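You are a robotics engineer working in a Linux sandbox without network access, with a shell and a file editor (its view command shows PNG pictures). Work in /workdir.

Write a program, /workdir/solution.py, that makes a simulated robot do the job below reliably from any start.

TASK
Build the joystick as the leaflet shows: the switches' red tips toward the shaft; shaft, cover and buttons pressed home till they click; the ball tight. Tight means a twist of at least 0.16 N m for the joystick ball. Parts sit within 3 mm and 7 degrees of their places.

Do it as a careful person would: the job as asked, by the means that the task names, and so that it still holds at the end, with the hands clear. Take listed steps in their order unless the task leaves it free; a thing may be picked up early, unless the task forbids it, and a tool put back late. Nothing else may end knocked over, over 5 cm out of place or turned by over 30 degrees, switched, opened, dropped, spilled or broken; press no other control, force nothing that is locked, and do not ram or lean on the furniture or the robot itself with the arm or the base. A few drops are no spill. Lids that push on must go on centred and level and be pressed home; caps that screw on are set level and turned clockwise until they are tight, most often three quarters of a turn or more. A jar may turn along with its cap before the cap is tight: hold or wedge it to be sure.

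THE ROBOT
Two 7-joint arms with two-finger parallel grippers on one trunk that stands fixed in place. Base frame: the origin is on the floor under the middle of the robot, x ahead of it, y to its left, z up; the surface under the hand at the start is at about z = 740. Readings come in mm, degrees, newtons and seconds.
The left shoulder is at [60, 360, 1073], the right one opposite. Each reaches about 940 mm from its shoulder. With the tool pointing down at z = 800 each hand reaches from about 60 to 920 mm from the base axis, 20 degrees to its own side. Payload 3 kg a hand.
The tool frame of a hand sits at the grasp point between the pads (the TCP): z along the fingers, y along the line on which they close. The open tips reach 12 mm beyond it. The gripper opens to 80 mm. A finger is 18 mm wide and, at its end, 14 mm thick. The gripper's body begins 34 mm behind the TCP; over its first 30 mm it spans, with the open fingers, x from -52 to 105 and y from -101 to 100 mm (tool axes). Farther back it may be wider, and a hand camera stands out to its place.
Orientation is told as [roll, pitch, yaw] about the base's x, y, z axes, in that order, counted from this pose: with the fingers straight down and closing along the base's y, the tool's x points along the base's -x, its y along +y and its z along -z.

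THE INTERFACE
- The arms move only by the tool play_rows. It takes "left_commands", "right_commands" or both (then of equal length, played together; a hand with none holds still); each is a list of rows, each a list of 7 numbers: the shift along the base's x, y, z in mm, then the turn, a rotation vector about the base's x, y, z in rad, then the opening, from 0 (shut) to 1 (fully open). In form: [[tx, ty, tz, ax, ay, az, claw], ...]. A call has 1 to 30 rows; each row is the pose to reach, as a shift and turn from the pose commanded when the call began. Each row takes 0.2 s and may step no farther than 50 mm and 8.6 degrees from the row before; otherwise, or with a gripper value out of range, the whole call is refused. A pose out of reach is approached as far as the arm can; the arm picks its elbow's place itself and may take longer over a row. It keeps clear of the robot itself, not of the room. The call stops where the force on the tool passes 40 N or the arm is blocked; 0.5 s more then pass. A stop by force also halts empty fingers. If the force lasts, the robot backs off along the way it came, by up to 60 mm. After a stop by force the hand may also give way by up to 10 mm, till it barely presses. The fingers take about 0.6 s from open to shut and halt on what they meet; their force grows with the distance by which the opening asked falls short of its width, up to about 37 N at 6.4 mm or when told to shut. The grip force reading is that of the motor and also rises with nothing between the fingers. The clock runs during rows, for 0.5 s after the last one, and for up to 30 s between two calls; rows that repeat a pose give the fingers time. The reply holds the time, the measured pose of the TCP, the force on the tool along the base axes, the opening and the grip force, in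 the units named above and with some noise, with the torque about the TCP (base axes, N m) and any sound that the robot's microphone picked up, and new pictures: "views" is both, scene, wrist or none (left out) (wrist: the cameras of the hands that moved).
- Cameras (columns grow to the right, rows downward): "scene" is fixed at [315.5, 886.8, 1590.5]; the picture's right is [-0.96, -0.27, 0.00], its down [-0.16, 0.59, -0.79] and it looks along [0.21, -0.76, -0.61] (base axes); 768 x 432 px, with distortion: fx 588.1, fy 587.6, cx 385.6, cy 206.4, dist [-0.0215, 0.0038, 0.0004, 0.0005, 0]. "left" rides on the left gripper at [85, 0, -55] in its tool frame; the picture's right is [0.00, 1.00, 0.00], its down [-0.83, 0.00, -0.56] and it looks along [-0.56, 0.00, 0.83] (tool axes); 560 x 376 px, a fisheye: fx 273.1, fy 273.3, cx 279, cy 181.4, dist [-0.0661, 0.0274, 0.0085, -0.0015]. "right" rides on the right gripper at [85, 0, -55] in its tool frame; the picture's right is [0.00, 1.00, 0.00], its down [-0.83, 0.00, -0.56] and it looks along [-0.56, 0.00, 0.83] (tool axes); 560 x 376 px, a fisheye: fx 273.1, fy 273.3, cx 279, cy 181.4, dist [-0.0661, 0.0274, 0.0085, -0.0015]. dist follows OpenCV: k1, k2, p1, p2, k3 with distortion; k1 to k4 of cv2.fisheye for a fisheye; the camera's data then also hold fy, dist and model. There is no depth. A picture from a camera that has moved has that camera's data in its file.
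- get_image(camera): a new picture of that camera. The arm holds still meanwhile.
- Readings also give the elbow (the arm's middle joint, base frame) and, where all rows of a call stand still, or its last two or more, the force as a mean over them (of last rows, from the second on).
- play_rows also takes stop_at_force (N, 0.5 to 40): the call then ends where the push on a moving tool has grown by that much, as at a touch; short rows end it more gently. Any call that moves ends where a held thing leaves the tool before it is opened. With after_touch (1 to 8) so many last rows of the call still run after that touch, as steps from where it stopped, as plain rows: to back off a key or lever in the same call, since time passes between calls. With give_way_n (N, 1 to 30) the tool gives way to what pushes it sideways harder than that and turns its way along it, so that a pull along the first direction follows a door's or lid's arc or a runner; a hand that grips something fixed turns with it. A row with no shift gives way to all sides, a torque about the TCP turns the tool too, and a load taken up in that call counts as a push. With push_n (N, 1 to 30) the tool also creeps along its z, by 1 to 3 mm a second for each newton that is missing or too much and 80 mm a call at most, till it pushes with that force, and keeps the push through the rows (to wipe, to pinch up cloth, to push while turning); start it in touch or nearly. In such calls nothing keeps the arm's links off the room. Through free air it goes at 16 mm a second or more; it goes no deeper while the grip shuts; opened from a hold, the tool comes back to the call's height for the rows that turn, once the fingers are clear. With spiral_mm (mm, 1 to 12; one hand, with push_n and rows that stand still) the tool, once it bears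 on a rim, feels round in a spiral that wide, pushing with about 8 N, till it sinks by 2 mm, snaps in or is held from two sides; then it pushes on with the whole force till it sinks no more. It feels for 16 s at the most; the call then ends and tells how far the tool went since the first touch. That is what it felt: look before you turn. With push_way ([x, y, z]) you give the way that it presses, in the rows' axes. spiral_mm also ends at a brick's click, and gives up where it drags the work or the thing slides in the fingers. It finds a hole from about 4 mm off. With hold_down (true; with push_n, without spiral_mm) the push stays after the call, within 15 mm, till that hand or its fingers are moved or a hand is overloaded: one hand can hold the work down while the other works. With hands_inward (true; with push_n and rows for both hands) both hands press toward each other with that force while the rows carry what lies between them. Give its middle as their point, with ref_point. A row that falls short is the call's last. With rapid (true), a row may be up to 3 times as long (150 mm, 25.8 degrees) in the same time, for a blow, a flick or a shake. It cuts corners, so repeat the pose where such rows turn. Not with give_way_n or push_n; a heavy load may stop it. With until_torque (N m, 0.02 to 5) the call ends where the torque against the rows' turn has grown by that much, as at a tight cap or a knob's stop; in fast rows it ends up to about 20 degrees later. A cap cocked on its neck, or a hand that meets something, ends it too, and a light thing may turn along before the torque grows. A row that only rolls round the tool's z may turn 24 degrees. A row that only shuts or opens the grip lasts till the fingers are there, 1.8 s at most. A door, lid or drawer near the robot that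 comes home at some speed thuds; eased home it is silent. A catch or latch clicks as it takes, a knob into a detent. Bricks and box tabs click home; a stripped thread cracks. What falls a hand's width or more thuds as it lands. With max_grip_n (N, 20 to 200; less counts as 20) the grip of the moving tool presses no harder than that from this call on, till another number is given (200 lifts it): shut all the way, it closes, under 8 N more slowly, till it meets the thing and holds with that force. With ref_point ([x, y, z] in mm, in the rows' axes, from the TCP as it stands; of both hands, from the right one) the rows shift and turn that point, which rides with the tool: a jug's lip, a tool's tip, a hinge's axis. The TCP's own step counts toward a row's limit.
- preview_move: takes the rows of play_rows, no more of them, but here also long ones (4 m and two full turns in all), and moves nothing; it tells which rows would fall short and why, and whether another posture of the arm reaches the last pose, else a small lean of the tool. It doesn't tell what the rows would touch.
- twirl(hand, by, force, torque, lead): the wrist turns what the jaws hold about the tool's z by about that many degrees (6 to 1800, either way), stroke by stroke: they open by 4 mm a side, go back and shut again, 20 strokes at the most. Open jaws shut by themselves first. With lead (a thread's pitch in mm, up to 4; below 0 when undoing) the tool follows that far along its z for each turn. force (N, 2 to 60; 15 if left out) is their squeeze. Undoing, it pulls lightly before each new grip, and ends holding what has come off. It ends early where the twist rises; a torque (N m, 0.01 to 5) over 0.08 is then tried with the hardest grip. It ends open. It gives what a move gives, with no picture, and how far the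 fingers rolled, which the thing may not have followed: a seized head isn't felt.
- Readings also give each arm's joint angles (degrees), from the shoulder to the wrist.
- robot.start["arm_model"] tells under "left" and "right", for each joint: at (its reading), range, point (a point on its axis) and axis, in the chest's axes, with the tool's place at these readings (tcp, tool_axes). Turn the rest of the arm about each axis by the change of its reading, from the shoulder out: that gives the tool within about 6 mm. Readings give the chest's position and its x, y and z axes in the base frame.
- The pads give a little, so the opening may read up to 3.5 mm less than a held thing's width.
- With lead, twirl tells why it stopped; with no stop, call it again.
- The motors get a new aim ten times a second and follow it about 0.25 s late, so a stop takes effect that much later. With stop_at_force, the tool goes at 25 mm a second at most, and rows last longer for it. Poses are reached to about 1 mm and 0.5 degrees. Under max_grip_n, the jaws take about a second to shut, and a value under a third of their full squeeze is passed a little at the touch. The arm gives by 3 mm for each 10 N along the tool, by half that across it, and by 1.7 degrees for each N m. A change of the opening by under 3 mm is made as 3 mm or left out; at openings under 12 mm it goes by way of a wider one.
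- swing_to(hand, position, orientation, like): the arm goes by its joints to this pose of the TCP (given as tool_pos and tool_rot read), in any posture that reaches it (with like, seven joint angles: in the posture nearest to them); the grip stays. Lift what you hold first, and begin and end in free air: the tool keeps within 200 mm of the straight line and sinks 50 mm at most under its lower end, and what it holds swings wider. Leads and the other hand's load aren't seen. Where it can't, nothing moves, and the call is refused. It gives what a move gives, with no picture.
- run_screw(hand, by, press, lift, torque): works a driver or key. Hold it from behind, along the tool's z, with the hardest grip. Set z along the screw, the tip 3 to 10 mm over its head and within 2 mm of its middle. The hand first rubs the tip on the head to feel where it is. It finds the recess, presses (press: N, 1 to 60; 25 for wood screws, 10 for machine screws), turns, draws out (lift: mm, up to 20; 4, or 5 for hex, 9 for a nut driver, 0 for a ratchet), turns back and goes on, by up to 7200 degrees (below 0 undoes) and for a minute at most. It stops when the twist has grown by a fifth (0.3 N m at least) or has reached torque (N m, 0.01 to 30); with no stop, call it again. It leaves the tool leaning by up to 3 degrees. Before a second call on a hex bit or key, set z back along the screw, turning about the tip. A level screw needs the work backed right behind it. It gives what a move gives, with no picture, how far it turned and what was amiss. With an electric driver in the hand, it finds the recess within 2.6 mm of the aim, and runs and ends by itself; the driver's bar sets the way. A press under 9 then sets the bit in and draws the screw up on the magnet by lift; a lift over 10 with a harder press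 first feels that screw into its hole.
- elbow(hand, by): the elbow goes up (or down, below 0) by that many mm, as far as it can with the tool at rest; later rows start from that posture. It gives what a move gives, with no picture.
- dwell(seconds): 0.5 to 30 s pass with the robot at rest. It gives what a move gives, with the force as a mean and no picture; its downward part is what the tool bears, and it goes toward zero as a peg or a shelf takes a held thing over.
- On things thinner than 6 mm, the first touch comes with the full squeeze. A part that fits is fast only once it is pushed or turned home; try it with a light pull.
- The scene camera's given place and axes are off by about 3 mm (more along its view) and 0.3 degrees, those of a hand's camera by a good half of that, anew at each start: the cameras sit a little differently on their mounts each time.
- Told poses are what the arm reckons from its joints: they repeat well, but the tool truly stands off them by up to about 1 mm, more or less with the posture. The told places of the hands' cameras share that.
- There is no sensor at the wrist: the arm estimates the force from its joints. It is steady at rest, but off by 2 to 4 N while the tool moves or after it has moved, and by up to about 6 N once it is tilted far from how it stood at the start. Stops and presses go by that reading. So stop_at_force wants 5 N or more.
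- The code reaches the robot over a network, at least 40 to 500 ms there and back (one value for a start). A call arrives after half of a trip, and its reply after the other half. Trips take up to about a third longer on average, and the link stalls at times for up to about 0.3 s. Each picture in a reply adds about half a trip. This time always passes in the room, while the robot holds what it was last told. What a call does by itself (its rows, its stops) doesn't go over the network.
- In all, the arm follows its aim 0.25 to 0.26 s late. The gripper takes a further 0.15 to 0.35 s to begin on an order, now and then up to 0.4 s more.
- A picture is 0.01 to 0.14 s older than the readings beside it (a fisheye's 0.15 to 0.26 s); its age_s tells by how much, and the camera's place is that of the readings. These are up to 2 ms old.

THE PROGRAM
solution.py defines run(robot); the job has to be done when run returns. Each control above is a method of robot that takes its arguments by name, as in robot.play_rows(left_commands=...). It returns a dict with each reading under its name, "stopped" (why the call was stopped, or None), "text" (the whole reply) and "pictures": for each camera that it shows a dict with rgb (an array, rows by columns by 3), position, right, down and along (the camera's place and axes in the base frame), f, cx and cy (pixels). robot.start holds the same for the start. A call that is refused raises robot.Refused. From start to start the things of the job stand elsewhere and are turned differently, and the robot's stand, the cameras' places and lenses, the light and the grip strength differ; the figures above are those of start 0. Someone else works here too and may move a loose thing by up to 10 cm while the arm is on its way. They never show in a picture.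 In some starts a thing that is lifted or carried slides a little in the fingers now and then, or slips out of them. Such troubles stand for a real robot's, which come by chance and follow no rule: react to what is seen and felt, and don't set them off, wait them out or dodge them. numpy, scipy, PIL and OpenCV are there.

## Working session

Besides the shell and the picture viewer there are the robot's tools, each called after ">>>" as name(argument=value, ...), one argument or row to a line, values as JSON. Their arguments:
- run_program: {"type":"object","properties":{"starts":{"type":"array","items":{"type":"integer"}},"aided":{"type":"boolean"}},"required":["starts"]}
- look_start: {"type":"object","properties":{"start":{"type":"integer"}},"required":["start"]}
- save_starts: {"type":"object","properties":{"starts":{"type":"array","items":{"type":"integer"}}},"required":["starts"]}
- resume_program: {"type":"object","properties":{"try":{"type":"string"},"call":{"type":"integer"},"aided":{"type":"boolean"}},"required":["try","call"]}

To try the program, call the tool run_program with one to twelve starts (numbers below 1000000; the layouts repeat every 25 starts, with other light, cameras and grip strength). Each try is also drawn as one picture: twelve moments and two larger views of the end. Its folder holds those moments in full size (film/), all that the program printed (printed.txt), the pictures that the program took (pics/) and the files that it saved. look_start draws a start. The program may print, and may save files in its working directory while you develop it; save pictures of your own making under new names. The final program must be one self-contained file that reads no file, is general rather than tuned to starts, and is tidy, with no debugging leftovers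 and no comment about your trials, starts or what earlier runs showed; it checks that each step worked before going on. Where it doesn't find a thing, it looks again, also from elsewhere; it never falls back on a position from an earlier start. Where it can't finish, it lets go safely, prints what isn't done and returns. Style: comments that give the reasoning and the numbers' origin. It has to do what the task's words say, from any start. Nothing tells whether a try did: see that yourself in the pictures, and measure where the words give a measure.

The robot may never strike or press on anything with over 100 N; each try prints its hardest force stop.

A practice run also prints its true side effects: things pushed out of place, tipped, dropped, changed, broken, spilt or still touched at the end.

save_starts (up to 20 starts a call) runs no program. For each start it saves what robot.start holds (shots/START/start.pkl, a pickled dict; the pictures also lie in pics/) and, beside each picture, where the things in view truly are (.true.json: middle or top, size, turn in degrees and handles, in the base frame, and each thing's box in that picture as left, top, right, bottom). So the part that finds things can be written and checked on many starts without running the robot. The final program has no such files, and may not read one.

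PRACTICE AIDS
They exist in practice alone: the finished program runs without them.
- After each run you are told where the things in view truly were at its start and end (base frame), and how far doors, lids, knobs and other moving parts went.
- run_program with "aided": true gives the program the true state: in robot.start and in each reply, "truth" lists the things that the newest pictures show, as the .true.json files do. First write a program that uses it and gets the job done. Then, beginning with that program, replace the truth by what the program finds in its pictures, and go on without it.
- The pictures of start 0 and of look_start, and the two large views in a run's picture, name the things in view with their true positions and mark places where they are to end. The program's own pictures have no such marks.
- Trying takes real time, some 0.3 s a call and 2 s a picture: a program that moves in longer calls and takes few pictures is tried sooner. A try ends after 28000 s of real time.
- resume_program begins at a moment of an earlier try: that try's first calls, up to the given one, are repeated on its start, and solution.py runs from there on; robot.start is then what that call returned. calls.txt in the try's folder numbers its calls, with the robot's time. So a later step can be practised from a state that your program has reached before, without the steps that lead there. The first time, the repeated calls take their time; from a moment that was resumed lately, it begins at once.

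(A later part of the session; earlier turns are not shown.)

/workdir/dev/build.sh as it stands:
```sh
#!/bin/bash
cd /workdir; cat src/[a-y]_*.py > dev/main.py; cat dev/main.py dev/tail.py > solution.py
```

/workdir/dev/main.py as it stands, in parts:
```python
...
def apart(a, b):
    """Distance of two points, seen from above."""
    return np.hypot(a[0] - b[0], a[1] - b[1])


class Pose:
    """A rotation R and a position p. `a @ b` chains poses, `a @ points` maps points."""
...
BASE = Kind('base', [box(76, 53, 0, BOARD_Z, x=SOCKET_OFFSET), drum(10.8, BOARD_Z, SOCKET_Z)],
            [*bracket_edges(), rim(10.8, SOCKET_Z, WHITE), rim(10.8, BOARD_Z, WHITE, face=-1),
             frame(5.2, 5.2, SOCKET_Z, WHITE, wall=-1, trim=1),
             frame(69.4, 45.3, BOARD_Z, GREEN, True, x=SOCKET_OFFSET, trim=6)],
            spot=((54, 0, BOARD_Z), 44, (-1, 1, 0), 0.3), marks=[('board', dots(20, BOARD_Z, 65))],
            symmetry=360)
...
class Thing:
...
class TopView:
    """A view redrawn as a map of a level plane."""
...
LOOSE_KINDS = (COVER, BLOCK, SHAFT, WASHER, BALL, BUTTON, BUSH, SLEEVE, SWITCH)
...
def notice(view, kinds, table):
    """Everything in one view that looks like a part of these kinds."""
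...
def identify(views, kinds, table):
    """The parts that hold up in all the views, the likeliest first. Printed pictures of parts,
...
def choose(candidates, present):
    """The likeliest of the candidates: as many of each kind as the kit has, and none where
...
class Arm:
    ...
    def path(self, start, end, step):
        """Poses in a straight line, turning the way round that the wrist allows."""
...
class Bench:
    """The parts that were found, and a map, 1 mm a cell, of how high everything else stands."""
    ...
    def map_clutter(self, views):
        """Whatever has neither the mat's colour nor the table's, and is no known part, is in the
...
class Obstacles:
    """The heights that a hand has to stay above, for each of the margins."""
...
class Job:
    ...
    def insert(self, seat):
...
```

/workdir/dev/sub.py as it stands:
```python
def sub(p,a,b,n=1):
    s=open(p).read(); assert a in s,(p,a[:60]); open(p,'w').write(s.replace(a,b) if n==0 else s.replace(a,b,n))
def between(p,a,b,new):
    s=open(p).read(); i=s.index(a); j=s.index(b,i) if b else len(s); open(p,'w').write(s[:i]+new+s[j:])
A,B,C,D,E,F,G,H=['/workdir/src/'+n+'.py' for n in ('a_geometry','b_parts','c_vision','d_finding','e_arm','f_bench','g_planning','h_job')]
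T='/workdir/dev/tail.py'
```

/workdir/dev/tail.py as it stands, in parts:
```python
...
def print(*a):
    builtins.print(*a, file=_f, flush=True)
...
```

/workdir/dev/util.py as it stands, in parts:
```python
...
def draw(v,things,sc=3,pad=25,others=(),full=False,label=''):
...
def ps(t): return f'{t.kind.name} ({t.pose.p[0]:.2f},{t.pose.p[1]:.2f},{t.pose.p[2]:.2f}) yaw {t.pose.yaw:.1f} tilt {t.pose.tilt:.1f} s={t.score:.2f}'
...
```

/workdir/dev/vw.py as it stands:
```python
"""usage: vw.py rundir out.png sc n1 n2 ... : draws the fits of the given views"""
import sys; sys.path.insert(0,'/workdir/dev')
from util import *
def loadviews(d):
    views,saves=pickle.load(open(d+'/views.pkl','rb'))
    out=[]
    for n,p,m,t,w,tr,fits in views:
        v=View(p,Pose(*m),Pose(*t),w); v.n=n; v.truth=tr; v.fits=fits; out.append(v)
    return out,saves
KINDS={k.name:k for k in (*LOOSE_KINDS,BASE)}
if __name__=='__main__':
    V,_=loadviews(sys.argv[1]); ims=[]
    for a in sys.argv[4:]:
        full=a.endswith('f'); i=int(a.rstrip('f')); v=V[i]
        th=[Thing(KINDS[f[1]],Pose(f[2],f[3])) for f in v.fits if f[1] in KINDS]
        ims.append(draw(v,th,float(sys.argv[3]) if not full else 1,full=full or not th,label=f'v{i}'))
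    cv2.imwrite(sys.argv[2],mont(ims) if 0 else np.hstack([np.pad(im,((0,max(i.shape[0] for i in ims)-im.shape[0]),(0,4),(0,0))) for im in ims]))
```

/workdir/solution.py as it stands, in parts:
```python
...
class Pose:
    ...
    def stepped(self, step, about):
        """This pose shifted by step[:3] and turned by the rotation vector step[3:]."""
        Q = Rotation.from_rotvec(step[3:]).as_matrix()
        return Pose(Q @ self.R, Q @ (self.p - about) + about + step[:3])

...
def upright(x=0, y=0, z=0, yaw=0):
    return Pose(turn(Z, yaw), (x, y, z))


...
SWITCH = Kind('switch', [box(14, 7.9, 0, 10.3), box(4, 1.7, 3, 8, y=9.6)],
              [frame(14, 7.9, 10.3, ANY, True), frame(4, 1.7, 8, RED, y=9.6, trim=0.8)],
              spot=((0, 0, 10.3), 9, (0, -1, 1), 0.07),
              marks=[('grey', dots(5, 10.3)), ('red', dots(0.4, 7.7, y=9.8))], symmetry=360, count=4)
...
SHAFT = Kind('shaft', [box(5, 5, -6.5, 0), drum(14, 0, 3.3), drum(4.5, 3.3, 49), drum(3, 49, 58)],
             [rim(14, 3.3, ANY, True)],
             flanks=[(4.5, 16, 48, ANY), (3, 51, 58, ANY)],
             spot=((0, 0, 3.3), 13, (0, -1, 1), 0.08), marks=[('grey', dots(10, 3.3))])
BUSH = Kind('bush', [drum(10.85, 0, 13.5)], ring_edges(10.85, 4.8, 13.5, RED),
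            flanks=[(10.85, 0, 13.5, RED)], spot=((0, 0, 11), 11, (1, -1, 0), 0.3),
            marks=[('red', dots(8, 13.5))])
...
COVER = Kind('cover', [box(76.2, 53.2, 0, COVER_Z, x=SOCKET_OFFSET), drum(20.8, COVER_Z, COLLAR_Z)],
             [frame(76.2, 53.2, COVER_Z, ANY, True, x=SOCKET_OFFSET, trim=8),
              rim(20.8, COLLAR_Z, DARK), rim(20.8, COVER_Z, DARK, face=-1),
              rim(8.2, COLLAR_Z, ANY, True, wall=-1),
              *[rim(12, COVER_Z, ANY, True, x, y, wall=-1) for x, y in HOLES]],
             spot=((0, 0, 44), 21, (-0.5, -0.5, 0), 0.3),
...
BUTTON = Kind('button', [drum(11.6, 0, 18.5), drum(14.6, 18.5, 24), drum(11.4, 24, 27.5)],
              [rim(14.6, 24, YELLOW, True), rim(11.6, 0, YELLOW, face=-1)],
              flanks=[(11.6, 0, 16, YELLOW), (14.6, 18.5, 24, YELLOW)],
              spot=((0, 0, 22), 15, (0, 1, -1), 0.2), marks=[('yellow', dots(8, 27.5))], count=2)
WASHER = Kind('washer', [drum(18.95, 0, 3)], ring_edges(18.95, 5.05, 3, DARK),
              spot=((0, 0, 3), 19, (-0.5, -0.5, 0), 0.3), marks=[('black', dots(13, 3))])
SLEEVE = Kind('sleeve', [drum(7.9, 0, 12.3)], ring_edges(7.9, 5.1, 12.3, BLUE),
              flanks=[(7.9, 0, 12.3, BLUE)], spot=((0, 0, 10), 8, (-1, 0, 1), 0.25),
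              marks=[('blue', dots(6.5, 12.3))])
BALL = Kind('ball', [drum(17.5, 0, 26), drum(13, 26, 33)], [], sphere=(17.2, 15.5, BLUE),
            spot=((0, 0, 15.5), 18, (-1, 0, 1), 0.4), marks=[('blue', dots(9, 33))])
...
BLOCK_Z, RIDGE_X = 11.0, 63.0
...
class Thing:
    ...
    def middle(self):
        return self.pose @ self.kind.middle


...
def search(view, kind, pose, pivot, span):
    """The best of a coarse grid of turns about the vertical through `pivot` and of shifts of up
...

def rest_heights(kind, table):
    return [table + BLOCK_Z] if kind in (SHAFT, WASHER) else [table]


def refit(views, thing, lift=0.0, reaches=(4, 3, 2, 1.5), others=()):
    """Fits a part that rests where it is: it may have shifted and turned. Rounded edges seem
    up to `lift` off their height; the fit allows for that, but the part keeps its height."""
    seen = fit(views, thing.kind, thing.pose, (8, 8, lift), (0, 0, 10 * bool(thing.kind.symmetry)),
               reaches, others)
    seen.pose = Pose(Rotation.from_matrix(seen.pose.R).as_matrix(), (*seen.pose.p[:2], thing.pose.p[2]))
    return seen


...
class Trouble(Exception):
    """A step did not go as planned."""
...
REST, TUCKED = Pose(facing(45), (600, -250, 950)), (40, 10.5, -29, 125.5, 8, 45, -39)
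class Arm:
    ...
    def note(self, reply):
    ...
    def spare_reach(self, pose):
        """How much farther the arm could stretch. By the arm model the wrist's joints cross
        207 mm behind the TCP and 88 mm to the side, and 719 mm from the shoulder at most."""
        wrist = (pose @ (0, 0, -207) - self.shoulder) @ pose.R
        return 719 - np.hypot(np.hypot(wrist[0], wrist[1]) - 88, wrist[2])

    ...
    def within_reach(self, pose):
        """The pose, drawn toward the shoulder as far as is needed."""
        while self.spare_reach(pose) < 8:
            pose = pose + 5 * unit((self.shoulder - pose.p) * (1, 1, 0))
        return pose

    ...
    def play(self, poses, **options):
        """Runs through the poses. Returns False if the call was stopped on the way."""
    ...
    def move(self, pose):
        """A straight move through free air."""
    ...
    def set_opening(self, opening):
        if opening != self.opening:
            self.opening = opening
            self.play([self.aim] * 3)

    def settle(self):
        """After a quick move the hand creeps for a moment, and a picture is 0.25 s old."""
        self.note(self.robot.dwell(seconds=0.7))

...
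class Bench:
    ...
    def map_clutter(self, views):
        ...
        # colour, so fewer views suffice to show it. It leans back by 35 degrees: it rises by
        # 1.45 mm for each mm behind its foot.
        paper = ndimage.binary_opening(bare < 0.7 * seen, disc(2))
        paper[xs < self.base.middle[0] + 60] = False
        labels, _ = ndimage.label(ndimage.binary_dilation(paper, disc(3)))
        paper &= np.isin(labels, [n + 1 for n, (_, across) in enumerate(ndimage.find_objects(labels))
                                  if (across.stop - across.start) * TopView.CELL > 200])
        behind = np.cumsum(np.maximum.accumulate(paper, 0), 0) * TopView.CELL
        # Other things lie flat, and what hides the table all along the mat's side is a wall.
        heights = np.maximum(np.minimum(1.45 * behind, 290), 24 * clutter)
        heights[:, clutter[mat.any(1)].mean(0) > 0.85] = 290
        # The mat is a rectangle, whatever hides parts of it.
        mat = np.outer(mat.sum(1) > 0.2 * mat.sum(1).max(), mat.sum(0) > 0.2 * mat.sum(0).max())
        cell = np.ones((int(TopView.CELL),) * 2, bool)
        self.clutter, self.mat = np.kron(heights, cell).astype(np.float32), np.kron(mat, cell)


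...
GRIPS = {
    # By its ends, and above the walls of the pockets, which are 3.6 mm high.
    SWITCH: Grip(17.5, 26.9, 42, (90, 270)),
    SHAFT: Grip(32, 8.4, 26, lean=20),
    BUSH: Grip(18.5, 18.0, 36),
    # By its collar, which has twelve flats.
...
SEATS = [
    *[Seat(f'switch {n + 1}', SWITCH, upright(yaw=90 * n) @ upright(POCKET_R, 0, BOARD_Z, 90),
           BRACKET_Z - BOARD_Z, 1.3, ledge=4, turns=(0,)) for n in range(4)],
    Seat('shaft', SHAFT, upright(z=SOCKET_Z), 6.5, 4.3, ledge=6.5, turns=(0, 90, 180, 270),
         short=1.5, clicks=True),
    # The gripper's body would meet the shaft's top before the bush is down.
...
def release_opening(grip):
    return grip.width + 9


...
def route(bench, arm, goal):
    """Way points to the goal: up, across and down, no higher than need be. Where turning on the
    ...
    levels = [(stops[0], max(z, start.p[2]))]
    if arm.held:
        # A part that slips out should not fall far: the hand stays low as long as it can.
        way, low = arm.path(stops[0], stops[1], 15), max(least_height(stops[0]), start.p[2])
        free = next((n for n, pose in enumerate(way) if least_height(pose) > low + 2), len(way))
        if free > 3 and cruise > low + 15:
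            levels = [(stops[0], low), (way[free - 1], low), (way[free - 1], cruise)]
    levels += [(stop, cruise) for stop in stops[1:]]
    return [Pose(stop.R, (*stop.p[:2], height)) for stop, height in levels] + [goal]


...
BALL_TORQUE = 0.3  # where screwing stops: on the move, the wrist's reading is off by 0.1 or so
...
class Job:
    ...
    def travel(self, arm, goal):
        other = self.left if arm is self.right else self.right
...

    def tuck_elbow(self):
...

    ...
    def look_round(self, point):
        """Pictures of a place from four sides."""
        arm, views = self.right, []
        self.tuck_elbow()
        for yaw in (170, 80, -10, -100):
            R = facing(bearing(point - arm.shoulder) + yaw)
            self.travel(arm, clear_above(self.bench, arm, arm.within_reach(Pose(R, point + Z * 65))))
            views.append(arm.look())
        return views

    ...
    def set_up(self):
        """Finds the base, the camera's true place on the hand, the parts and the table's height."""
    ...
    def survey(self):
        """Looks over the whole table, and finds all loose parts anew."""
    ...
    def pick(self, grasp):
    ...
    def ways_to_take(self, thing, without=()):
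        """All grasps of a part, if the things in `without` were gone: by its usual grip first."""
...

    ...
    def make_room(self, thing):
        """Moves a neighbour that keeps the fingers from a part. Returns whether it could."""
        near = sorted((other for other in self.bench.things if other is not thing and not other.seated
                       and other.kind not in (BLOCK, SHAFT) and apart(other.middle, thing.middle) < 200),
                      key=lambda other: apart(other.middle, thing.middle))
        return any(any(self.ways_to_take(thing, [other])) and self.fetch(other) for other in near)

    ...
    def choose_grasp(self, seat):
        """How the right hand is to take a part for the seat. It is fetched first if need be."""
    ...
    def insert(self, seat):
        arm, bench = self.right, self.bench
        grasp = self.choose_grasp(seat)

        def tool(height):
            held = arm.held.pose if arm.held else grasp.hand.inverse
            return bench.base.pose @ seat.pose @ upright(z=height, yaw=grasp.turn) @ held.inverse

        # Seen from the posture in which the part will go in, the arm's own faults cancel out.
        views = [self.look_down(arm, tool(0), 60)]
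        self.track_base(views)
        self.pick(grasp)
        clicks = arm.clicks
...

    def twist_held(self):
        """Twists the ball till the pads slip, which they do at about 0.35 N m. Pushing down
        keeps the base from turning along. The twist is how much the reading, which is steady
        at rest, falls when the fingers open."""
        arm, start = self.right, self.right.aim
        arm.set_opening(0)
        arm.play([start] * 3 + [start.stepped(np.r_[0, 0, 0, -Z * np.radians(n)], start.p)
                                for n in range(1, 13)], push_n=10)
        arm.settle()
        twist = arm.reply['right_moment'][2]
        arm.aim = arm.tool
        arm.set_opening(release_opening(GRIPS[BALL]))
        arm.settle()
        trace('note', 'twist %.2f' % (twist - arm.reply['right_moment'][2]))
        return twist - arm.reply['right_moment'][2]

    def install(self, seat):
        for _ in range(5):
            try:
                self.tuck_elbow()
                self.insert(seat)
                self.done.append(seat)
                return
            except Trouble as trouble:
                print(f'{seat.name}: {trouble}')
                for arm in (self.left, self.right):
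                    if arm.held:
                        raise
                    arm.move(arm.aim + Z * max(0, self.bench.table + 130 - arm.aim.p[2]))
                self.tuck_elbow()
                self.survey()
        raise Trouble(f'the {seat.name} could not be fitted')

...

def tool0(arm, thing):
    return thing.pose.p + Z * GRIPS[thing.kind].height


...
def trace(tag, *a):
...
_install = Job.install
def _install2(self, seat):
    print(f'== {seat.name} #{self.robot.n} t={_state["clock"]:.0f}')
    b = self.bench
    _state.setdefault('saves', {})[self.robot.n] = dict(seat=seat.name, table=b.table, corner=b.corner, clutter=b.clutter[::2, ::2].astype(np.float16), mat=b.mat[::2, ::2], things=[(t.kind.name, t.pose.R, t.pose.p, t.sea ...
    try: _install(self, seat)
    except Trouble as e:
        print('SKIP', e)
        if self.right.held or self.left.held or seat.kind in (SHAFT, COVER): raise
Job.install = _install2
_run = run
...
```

```bash
cd /workdir && for s in 14 15 24; do grep -B7 -A1 "did not close" runs/026_start$s/log.txt | cut -c1-200; done; grep -B3 "seated ball\|seated shaft" runs/026_start24/log.txt runs/026_start3/log.txt | cut -c1-200; tail -5 runs/026_start20/calls.log | cut -c1-260; cat runs/026_start20/log.txt | cut -c1-200
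```

```text
 182 v19 gap [0.24, 0.15, -0.6]
 188 v20 base base(729.7,-206.6,739.5 y-90.1 t0.0 s0.79) d [0.19, 0.27, 0.0] [0.0, 0.0, 0.1]
 188 v20 seated switch(729.6,-233.7,754.5 y-0.1 t0.0 s0.90) d [-0.1, 0.11, 0.0] [0.0, 0.0, 0.0]
== switch 2 #113 t=188
 195 v21 base base(729.9,-207.1,739.5 y-89.9 t0.0 s0.82) d [0.26, -0.46, 0.0] [0.0, 0.0, 0.2]
 200 v22 again switch(834.3,-296.7,739.5 y89.7 t0.0 s0.83) d [-1.06, -0.45, 0.0] [0.0, 0.0, -0.1]
 203 v23 again switch(834.3,-296.7,739.5 y89.6 t0.0 s0.47) d [-0.03, -0.02, 0.0] [0.0, 0.0, -0.1]
switch 2: the fingers did not close on the switch as they should
 266 v30 fetch right switch(606.0,-31.6,739.5 y100.2 t0.0 s0.93) 0 [579.68, -56.56, 739.5]
 220 v24 gap [0.84, 0.04, -0.3]
 226 v25 base base(729.1,-106.3,740.0 y-89.9 t0.0 s0.75) d [0.5, -0.31, 0.0] [0.0, 0.0, 0.1]
 226 v25 seated switch(756.3,-106.2,755.0 y90.8 t0.0 s0.77) d [0.04, -0.01, 0.0] [0.0, 0.0, 0.7]
== switch 3 #146 t=226
 237 v26 base base(729.7,-106.8,740.0 y-90.2 t0.0 s0.71) d [0.46, -0.53, 0.0] [0.0, 0.0, -0.3]
 246 v27 again switch(683.3,12.7,740.0 y-0.2 t0.0 s0.88) d [-1.95, -2.0, 0.0] [0.0, 0.0, -0.3]
 248 v28 again switch(683.2,12.5,740.0 y-0.4 t0.0 s0.87) d [-0.06, -0.16, 0.0] [0.0, 0.0, -0.2]
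switch 3: the fingers did not close on the switch as they should
 317 v36 base base(729.5,-106.8,740.0 y-90.1 t0.0 s0.72) d [-0.21, -0.02, 0.0] [0.0, 0.0, 0.1]
 196 v20 gap [-0.4, 0.2, -0.1]
 201 v21 base base(730.2,-106.6,740.7 y-90.2 t0.0 s0.85) d [-0.99, -0.05, 0.0] [0.0, 0.0, -0.1]
 201 v21 seated switch(758.0,-106.8,755.7 y89.1 t0.0 s0.85) d [0.67, -0.07, 0.0] [0.0, 0.0, -0.7]
== switch 3 #114 t=201
 212 v22 base base(730.5,-107.6,740.7 y-90.2 t0.0 s0.76) d [0.3, -0.98, 0.0] [0.0, 0.0, 0.0]
 220 v23 again switch(757.5,-278.2,740.7 y-88.4 t0.0 s0.87) d [0.17, 0.76, 0.0] [0.0, 0.0, -0.2]
 223 v24 again switch(757.4,-278.1,740.7 y-87.9 t0.0 s0.76) d [-0.08, 0.13, 0.0] [0.0, 0.0, 0.5]
switch 3: the fingers did not close on the switch as they should
 296 v32 base base(730.4,-107.2,740.7 y-90.0 t0.0 s0.79) d [0.01, 0.35, 0.0] [0.0, 0.0, 0.2]
runs/026_start24/log.txt-   #255 play_rows stopped in row 17 (right hand): the force on the tool changed by as much as was asked; the commanded pose now lies on the row's line, as far along as  heard:
runs/026_start24/log.txt- 446 v47 pressed [0.2, 0.7, 1.3] 1
runs/026_start24/log.txt- 454 v48 base base(730.4,-106.4,740.7 y-90.0 t0.0 s0.76) d [0.03, 0.15, 0.0] [0.0, 0.0, 0.0]
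runs/026_start24/log.txt: 454 v48 seated shaft(730.2,-106.4,761.5 y-90.0 t0.0 s0.90) d [-0.2, -0.08, 0.0] [0.0, 0.0, 0.0]
--
runs/026_start24/log.txt-   #468 twirl the twist at the wrist rose to the torque asked for fingers rolled: 673.0 strokes: 6
runs/026_start24/log.txt- 972 v82 note twist 0.76
runs/026_start24/log.txt- 977 v83 base cover(730.7,-106.4,749.2 y-95.2 t0.0 s0.90) d [-2.3, 0.28, 0.0] [0.0, 0.0, -5.2]
runs/026_start24/log.txt: 977 v83 seated ball(731.4,-105.9,812.0 y-95.2 t0.0 s1.00) d [0.69, 0.48, 0.0] [0.0, 0.0, 0.0]
--
runs/026_start3/log.txt-   #226 play_rows stopped in row 17 (right hand): the force on the tool changed by as much as was asked; the commanded pose now lies on the row's line, as far along as  heard: 
runs/026_start3/log.txt- 412 v39 pressed [0.52, 0.5, 1.2] 1
runs/026_start3/log.txt- 419 v40 base base(730.3,-255.8,740.4 y-90.0 t0.0 s0.81) d [0.2, 0.13, 0.0] [0.0, 0.0, -0.2]
runs/026_start3/log.txt: 419 v40 seated shaft(730.4,-255.6,761.2 y-90.0 t0.0 s1.00) d [0.17, 0.19, 0.0] [0.0, 0.0, 0.0]
--
runs/026_start3/log.txt-   #440 twirl the twist at the wrist rose to the torque asked for fingers rolled: 674.0 strokes: 7
runs/026_start3/log.txt- 955 v74 note twist 0.27
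runs/026_start3/log.txt- 960 v75 base cover(730.2,-255.7,748.9 y-89.9 t0.0 s0.90) d [-0.01, 0.09, 0.0] [0.0, 0.0, -0.0]
runs/026_start3/log.txt: 960 v75 seated ball(730.8,-256.1,811.7 y-89.9 t0.0 s0.96) d [0.62, -0.37, 0.0] [0.0, 0.0, 0.0]
51 play_rows r 95.4 [678.9, -168.2, 789.4] [0.0, -0.2, 0.0] 0.0 [0.2, -0.2, -1.3] [0.05, 0.11, -0.04] E [308.1, -255.0, 1257.9] [25.7, 41.0, -8.9, 103.6, 9.9, 36.0, 11.0] {} None []
52 play_rows r 97.8 [600.5, -369.8, 979.7] [-0.1, 0.1, 45.0] 0.0 [0.0, -1.2, -0.5] [0.15, 0.03, -0.12] E [171.1, -358.0, 1380.0] [8.1, 5.2, -9.2, 126.4, 0.9, 48.4, -46.7] {} None []
53 play_rows l 98.7 [339.9, 400.1, 1054.8] [0.3, 0.0, -0.1] 80.0 [0.8, -0.1, -0.4] [-0.06, 0.1, 0.16] E [-134.0, 406.9, 1330.9] [7.6, -51.8, -14.7, 163.4, -12.7, 68.0, 3.1] {} None []
54 play_rows l 102.7 [829.3, 75.9, 1054.6] [0.3, -9.8, -15.0] 80.0 [-0.1, 3.0, 0.3] [-0.41, 0.16, 0.03] E [354.0, 249.1, 1162.1] [21.7, 59.5, -3.4, 30.7, 1.8, 80.1, 5.0] {} None []
55 play_rows l 103.5 [829.3, 76.1, 1055.1] [0.3, -9.8, -15.0] 80.0 [-0.1, 2.9, 0.4] [-0.42, 0.17, 0.04] E [354.3, 249.0, 1162.9] [21.7, 59.5, -3.4, 30.7, 1.8, 80.1, 5.0] {} None []
 93 v11 fetch left ball(814.5,74.9,740.1 y0.0 t0.0 s0.60) 10 [724.43, 44.37, 740.1]
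Stopped: the left arm falls short of [ 839.   70. 1056.]. Not done: switch 1, switch 2, switch 3, switch 4, shaft, bush, cover, button 1, button 2, washer, sleeve, ball
clock 104 real 209 cpu 24
```

```bash
cd /workdir && grep -l -i crack runs/02*/calls.log; for a in "14 203" "15 248" "24 223"; do set -- $a; awk -v t=$2 '$4>t-1 && $4<t+7' runs/026_start$1/calls.log | cut -c1-130; echo; done; python - <<'EOF'
import sys; sys.path.insert(0,'dev')
from vw import *
ims=[]
for s,i in ((14,23),(15,28),(24,24)):
    V,_=loadviews(f'runs/026_start{s}')
    v=V[i]; th=[Thing(KINDS[f[1]],Pose(f[2],f[3])) for f in v.fits]
    print([ (t['centre'],t['yaw']) for t in v.truth if t['name']=='micro switch' and apart(t['centre'],th[0].pose.p)<20], ps(th[0]))
    ims.append(draw(v,th,1,full=True))
cv2.imwrite('m.png',np.hstack(ims))
EOF
```

```text
127 play_rows r 204.7 [834.9, -296.3, 786.5] [0.0, 0.0, -0.6] 41.8 [1.9, 0.8, -0.7] [-0.12, 0.19, -0.01] E [374.9, -288.0, 1119.9]
128 play_rows r 207.3 [834.3, -296.4, 756.2] [0.0, 0.0, -0.6] 41.8 [-0.3, -0.3, 0.0] [0.01, -0.02, 0.0] E [378.0, -291.9, 1098.9] 
129 play_rows r 209.1 [834.1, -296.4, 756.7] [0.0, 0.1, -0.6] 0.0 [0.1, 0.0, -0.4] [-0.05, 0.05, 0.02] E [378.0, -291.9, 1098.9] [

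157 play_rows r 247.1 [683.3, 13.1, 787.7] [0.2, -0.1, 89.9] 41.8 [1.8, -0.4, -0.3] [-0.01, -0.15, 0.08] E [309.9, -189.9, 1196.0]
160 play_rows r 249.3 [683.3, 13.2, 787.7] [0.2, -0.1, 89.9] 41.8 [1.7, -0.3, -0.5] [-0.08, -0.18, 0.04] E [309.9, -189.9, 1196.0]
161 play_rows r 251.9 [683.4, 12.8, 757.3] [0.1, -0.1, 89.4] 41.8 [1.0, 0.3, 1.4] [-0.16, -0.09, 0.23] E [316.9, -187.0, 1177.1] [
162 play_rows r 253.4 [683.4, 12.8, 757.4] [0.1, -0.1, 89.4] 0.0 [0.9, 0.3, 1.2] [-0.16, -0.09, 0.22] E [316.9, -187.0, 1177.1] [3

129 play_rows r 224.1 [756.7, -278.2, 788.4] [0.0, -0.1, 2.0] 41.6 [-0.1, 2.0, 0.5] [-0.25, -0.02, 0.11] E [339.9, -261.0, 1209.0]
130 play_rows r 226.9 [757.4, -278.2, 758.1] [0.0, -0.1, 2.0] 41.6 [-0.6, 0.5, 1.0] [-0.05, 0.07, 0.1] E [348.2, -261.0, 1189.8] [
131 play_rows r 228.7 [757.4, -278.3, 758.3] [0.0, -0.1, 1.9] 0.0 [-0.9, 0.6, 1.1] [-0.05, 0.04, 0.11] E [348.2, -261.0, 1189.8] [

[] switch (834.31,-296.73,739.50) yaw 89.6 tilt 0.0 s=1.00
[([684.0, 14.0, 745.0], 0.0)] switch (683.22,12.49,740.00) yaw -0.4 tilt 0.0 s=1.00
[([759.0, -277.0, 745.0], -88.0)] switch (757.38,-278.08,740.70) yaw -87.9 tilt 0.0 s=1.00
```

View /workdir/m.png

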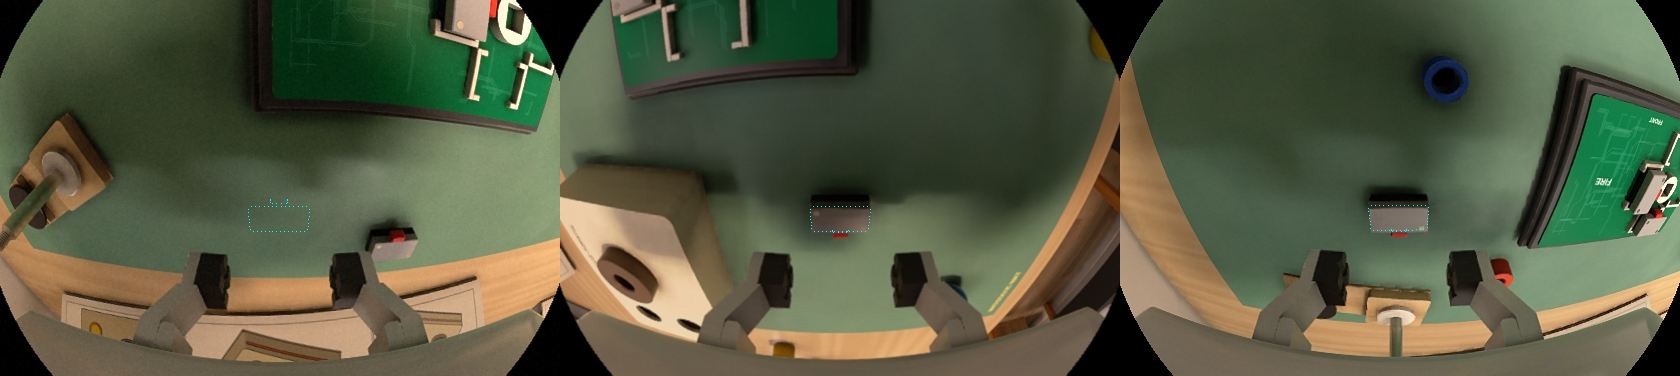

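```bash
cd /workdir && cat > dev/rebench.py <<'EOF'
from vw import *
from t10 import benchpic
def rebench(d,first=5):
    V,S=loadviews(d)
    base=max(notice(V[0],[BASE],740) or notice(V[1],[BASE],740),key=lambda t:t.score); base.seated=True
    b=Bench(base); views=V[first:first+7]
    b.things=choose(identify(views,LOOSE_KINDS,b.table),[base]); b.map_clutter(views); return b,views
if __name__=='__main__':
    b,views=rebench(sys.argv[1])
    h=b.clutter; im=cv2.applyColorMap(np.uint8(np.clip(Obstacles(b).heights[0]-740,0,255)),cv2.COLORMAP_TURBO)[::-1,::-1]
    top=TopView(views[0],740,*(c+np.arange(0,n,2.) for c,n in zip(b.corner,b.SIZE)))
    top2=TopView(views[6],740,*(c+np.arange(0,n,2.) for c,n in zip(b.corner,b.SIZE)))
    cv2.imwrite('m.png',np.hstack([cv2.resize(im,None,fx=.5,fy=.5),top.rgb[::-1,::-1,::-1],top2.rgb[::-1,::-1,::-1]]))
EOF
python dev/rebench.py runs/026_start20
```

```text
[ WARN:0@20.144] global loadsave.cpp:1063 imwrite_ Unsupported depth image for selected encoder is fallbacked to CV_8U.
```

View /workdir/m.png

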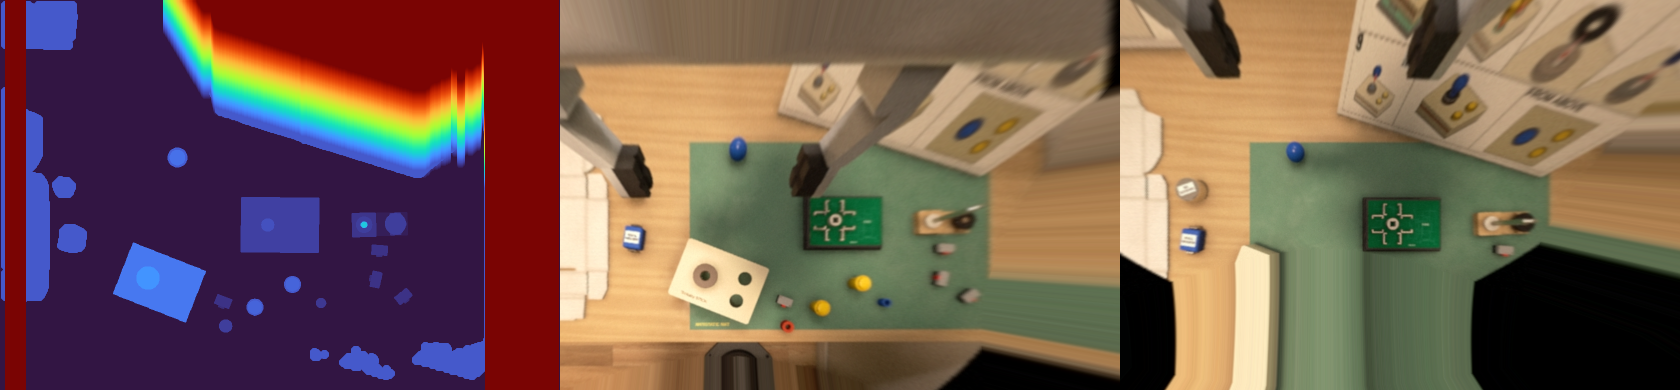

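```bash
cd /workdir && cat > /tmp/e4.py <<'EOF'
import sys; sys.path.insert(0,'/workdir/dev')
from sub import *
sub(F,"# Other things lie flat, and what hides the table all along the mat's side is a wall.","# Other things lie flat. What hides the table all along the mat's right side is a wall.")
sub(F,"heights[:, clutter[mat.any(1)].mean(0) > 0.85] = 290","heights[:, (clutter[mat.any(1)].mean(0) > 0.85) & (ys < self.base.middle[1])] = 290")
sub(G,"    return [Pose(stop.R, (*stop.p[:2], height)) for stop, height in levels] + [goal]",
"""    first, *rest = [Pose(stop.R, (*stop.p[:2], height)) for stop, height in levels]
    return [first, *(pose if arm.spare_reach(pose) > 0 else arm.within_reach(pose) for pose in rest), goal]""")
between(D,"def rest_heights(","def refit(",'''def rest_heights(kind, table):
    """The shaft and the washer come on the block. A washer that was dropped lies flat."""
    return [table + rise for rise in {SHAFT: [BLOCK_Z], WASHER: [BLOCK_Z, 0]}.get(kind, [0])]


''')
sub(H,'''        near = sorted((other for other''','''        if any(self.ways_to_take(thing)):
            return False
        near = sorted((other for other''')
between(H,"    def twist_held(","    def install(",'''    def twist_held(self):
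        """Twists the ball a little at a time, as far as the pads hold or up to BALL_TORQUE.
        Pushing down keeps the base from turning along. The twist is how much the reading, which
        is steady at rest, falls when the fingers open."""
        arm = self.right

        def reading():
            arm.settle()
            return arm.reply['right_moment'][2]

        arm.set_opening(0)
        arm.play([arm.aim] * 3, push_n=10)
        slack = reading()
        for _ in range(6):
            arm.play([arm.aim.stepped(np.r_[0, 0, 0, -Z * np.radians(2)], arm.aim.p)] * 2, push_n=10)
            if (twisted := reading()) > slack + BALL_TORQUE:
                break
        arm.aim = arm.tool
        arm.set_opening(release_opening(GRIPS[BALL]))
        trace('note', 'twist %.2f %.2f %d' % (twisted - reading(), twisted - slack, _))
        return twisted - reading()

''')
between(H,"    def install(","def tool0(",'''    def recover(self):
        """Frees the hands, and finds out where everything is now."""
        for arm in (self.left, self.right):
            arm.move(arm.aim + Z * max(0, self.bench.table + 130 - arm.aim.p[2]))
            if arm.held:
                raise Trouble('still holding')
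        self.tuck_elbow()
        self.survey()

    def persist(self, name, step, *arguments):
        """Does a step, and after any trouble sorts things out and tries it anew."""
        for attempt in range(6):
            try:
                if attempt:
                    self.recover()
                return step(*arguments)
            except Trouble as trouble:
                print(f'{name}: {trouble}')
        raise Trouble(f'giving up on the {name}')

    def install(self, seat):
        self.persist(seat.name, self.insert, seat)
        self.done.append(seat)

    def build(self):
        self.set_up()
        self.persist('far parts', self.gather)
        for seat in SEATS:
            self.install(seat)
        self.travel(self.right, REST)


''')
sub(H,'''        grasp = self.choose_grasp(seat)

''','''        self.tuck_elbow()
        grasp = self.choose_grasp(seat)

''')
sub(T,"""    try: _install(self, seat)
    except Trouble as e:
        print('SKIP', e)
        if self.right.held or self.left.held or seat.kind in (SHAFT, COVER): raise
""","    _install(self, seat)\n")
sub('dev/summ.py',"""out.append('s'+re.search(r' s(\\d\\.\\d\\d)',l)[1][1:])""","""out.append('s'+re.search(r' s(\\d\\.\\d\\d)',l)[1].lstrip('0'))""")
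EOF
python /tmp/e4.py; dev/build.sh; cat > dev/gallery.py <<'EOF'

def _run(robot):
    rng = np.random.default_rng(int(abs(sum(robot.start['pictures']['right']['position'])) * 1000) % 100000 + 1)
    job = Job(robot); job.set_up(); job.persist('far', job.gather)
    stage = rng.choice([0, 1, 2], p=[0.35, 0.25, 0.4])
    n = [int(rng.integers(1, 3)), 5, 7][stage]
    for seat in SEATS[:n]: job.install(seat)
    todo = [SEATS[n:5], SEATS[5:7], SEATS[7:]][stage]
    arm = job.right; gallery = []
    names = {SWITCH: 'micro switch', BUSH: 'centring bush', WASHER: 'dust washer', SLEEVE: 'shaft sleeve', SHAFT: 'joystick shaft', COVER: 'joystick cover', BUTTON: 'fire button', BALL: 'joystick ball'}
    used = []
    for seat in todo:
        def take():
            job.tuck_elbow()
            keep = job.bench.things
            job.bench.things = [t for t in keep if not any(apart(t.middle, u) < 12 and t.kind is k for k, u in used)]
            grasp = job.choose_grasp(seat); job.pick(grasp); return grasp
        try: grasp = job.persist(seat.name, take)
        except Trouble as e: print('skip', e); continue
        goal = job.bench.base.pose @ seat.pose @ upright(z=seat.entry + 10, yaw=grasp.turn) @ arm.held.pose.inverse
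        way = route(job.bench, arm, goal)
        poses = [p for a, b in zip([arm.aim] + way, way) for p in arm.path(a, b, 20)]
        d = np.array([apart(p.p, goal.p) for p in poses]); want = rng.uniform(15, 95)
        k = max(int(np.argmax(d < want)), 4)
        try:
            arm.play(poses[:max(k - 6, 1)])
            rows = arm.rows(poses[max(k - 6, 1):k + 1]); 
            for r in rows['right_commands'][-3:]: r[6] = min(1, (arm.width + 14) / 80)
            arm.opening = arm.width + 14; arm.held = None
            arm.note(robot.play_rows(**rows, views='none')); arm.aim = arm.tool
        except Trouble as e: print('real', e)
        at = arm.tool.p.copy()
        arm.move(arm.aim + Z * 60); robot.dwell(seconds=3)
        i0 = len(_views); job.tuck_elbow(); job.survey()
        truth = {(tuple(t['centre']), t['tilt'], t['yaw']) for v in _views[i0:] for t in v[5] if t['name'] == names[seat.kind]}
        truth = [t for t in truth if not any(np.allclose(t[0], u, atol=2) for _, u in used)]
        if seat.kind is SWITCH: truth = [t for t in truth if not any(x.seated and x.kind is SWITCH and np.linalg.norm(x.middle - t[0]) < 3 for x in job.bench.things)]
        if not truth: print('LOST', seat.name); continue
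        t = min(truth, key=lambda t: apart(t[0], at)); used.append((seat.kind, np.array(t[0])))
        i1 = len(_views)
        try: job.look_round(np.array(t[0]))
        except Trouble as e: print('look', e)
        print('DROP', seat.name, at.round(), t)
        _state.setdefault('saves', {})[('drop', len(used))] = dict(kind=seat.kind.name, at=at, truth=t, i=(i0, i1, len(_views)), table=job.bench.table, corner=job.bench.corner, clutter=job.bench.clutter[::2, ::2].astype(np.float16), mat=job.bench.mat[::2, ::2], things=[(t.kind.name, t.pose.R, t.pose.p, t.seated) for t in job.bench.things], call=robot.n, mount=(arm.mount.R, arm.mount.p))
EOF
cat dev/gallery.py >> solution.py; python -m pyflakes solution.py 2>/dev/null | head
```

```text
(no output)
```

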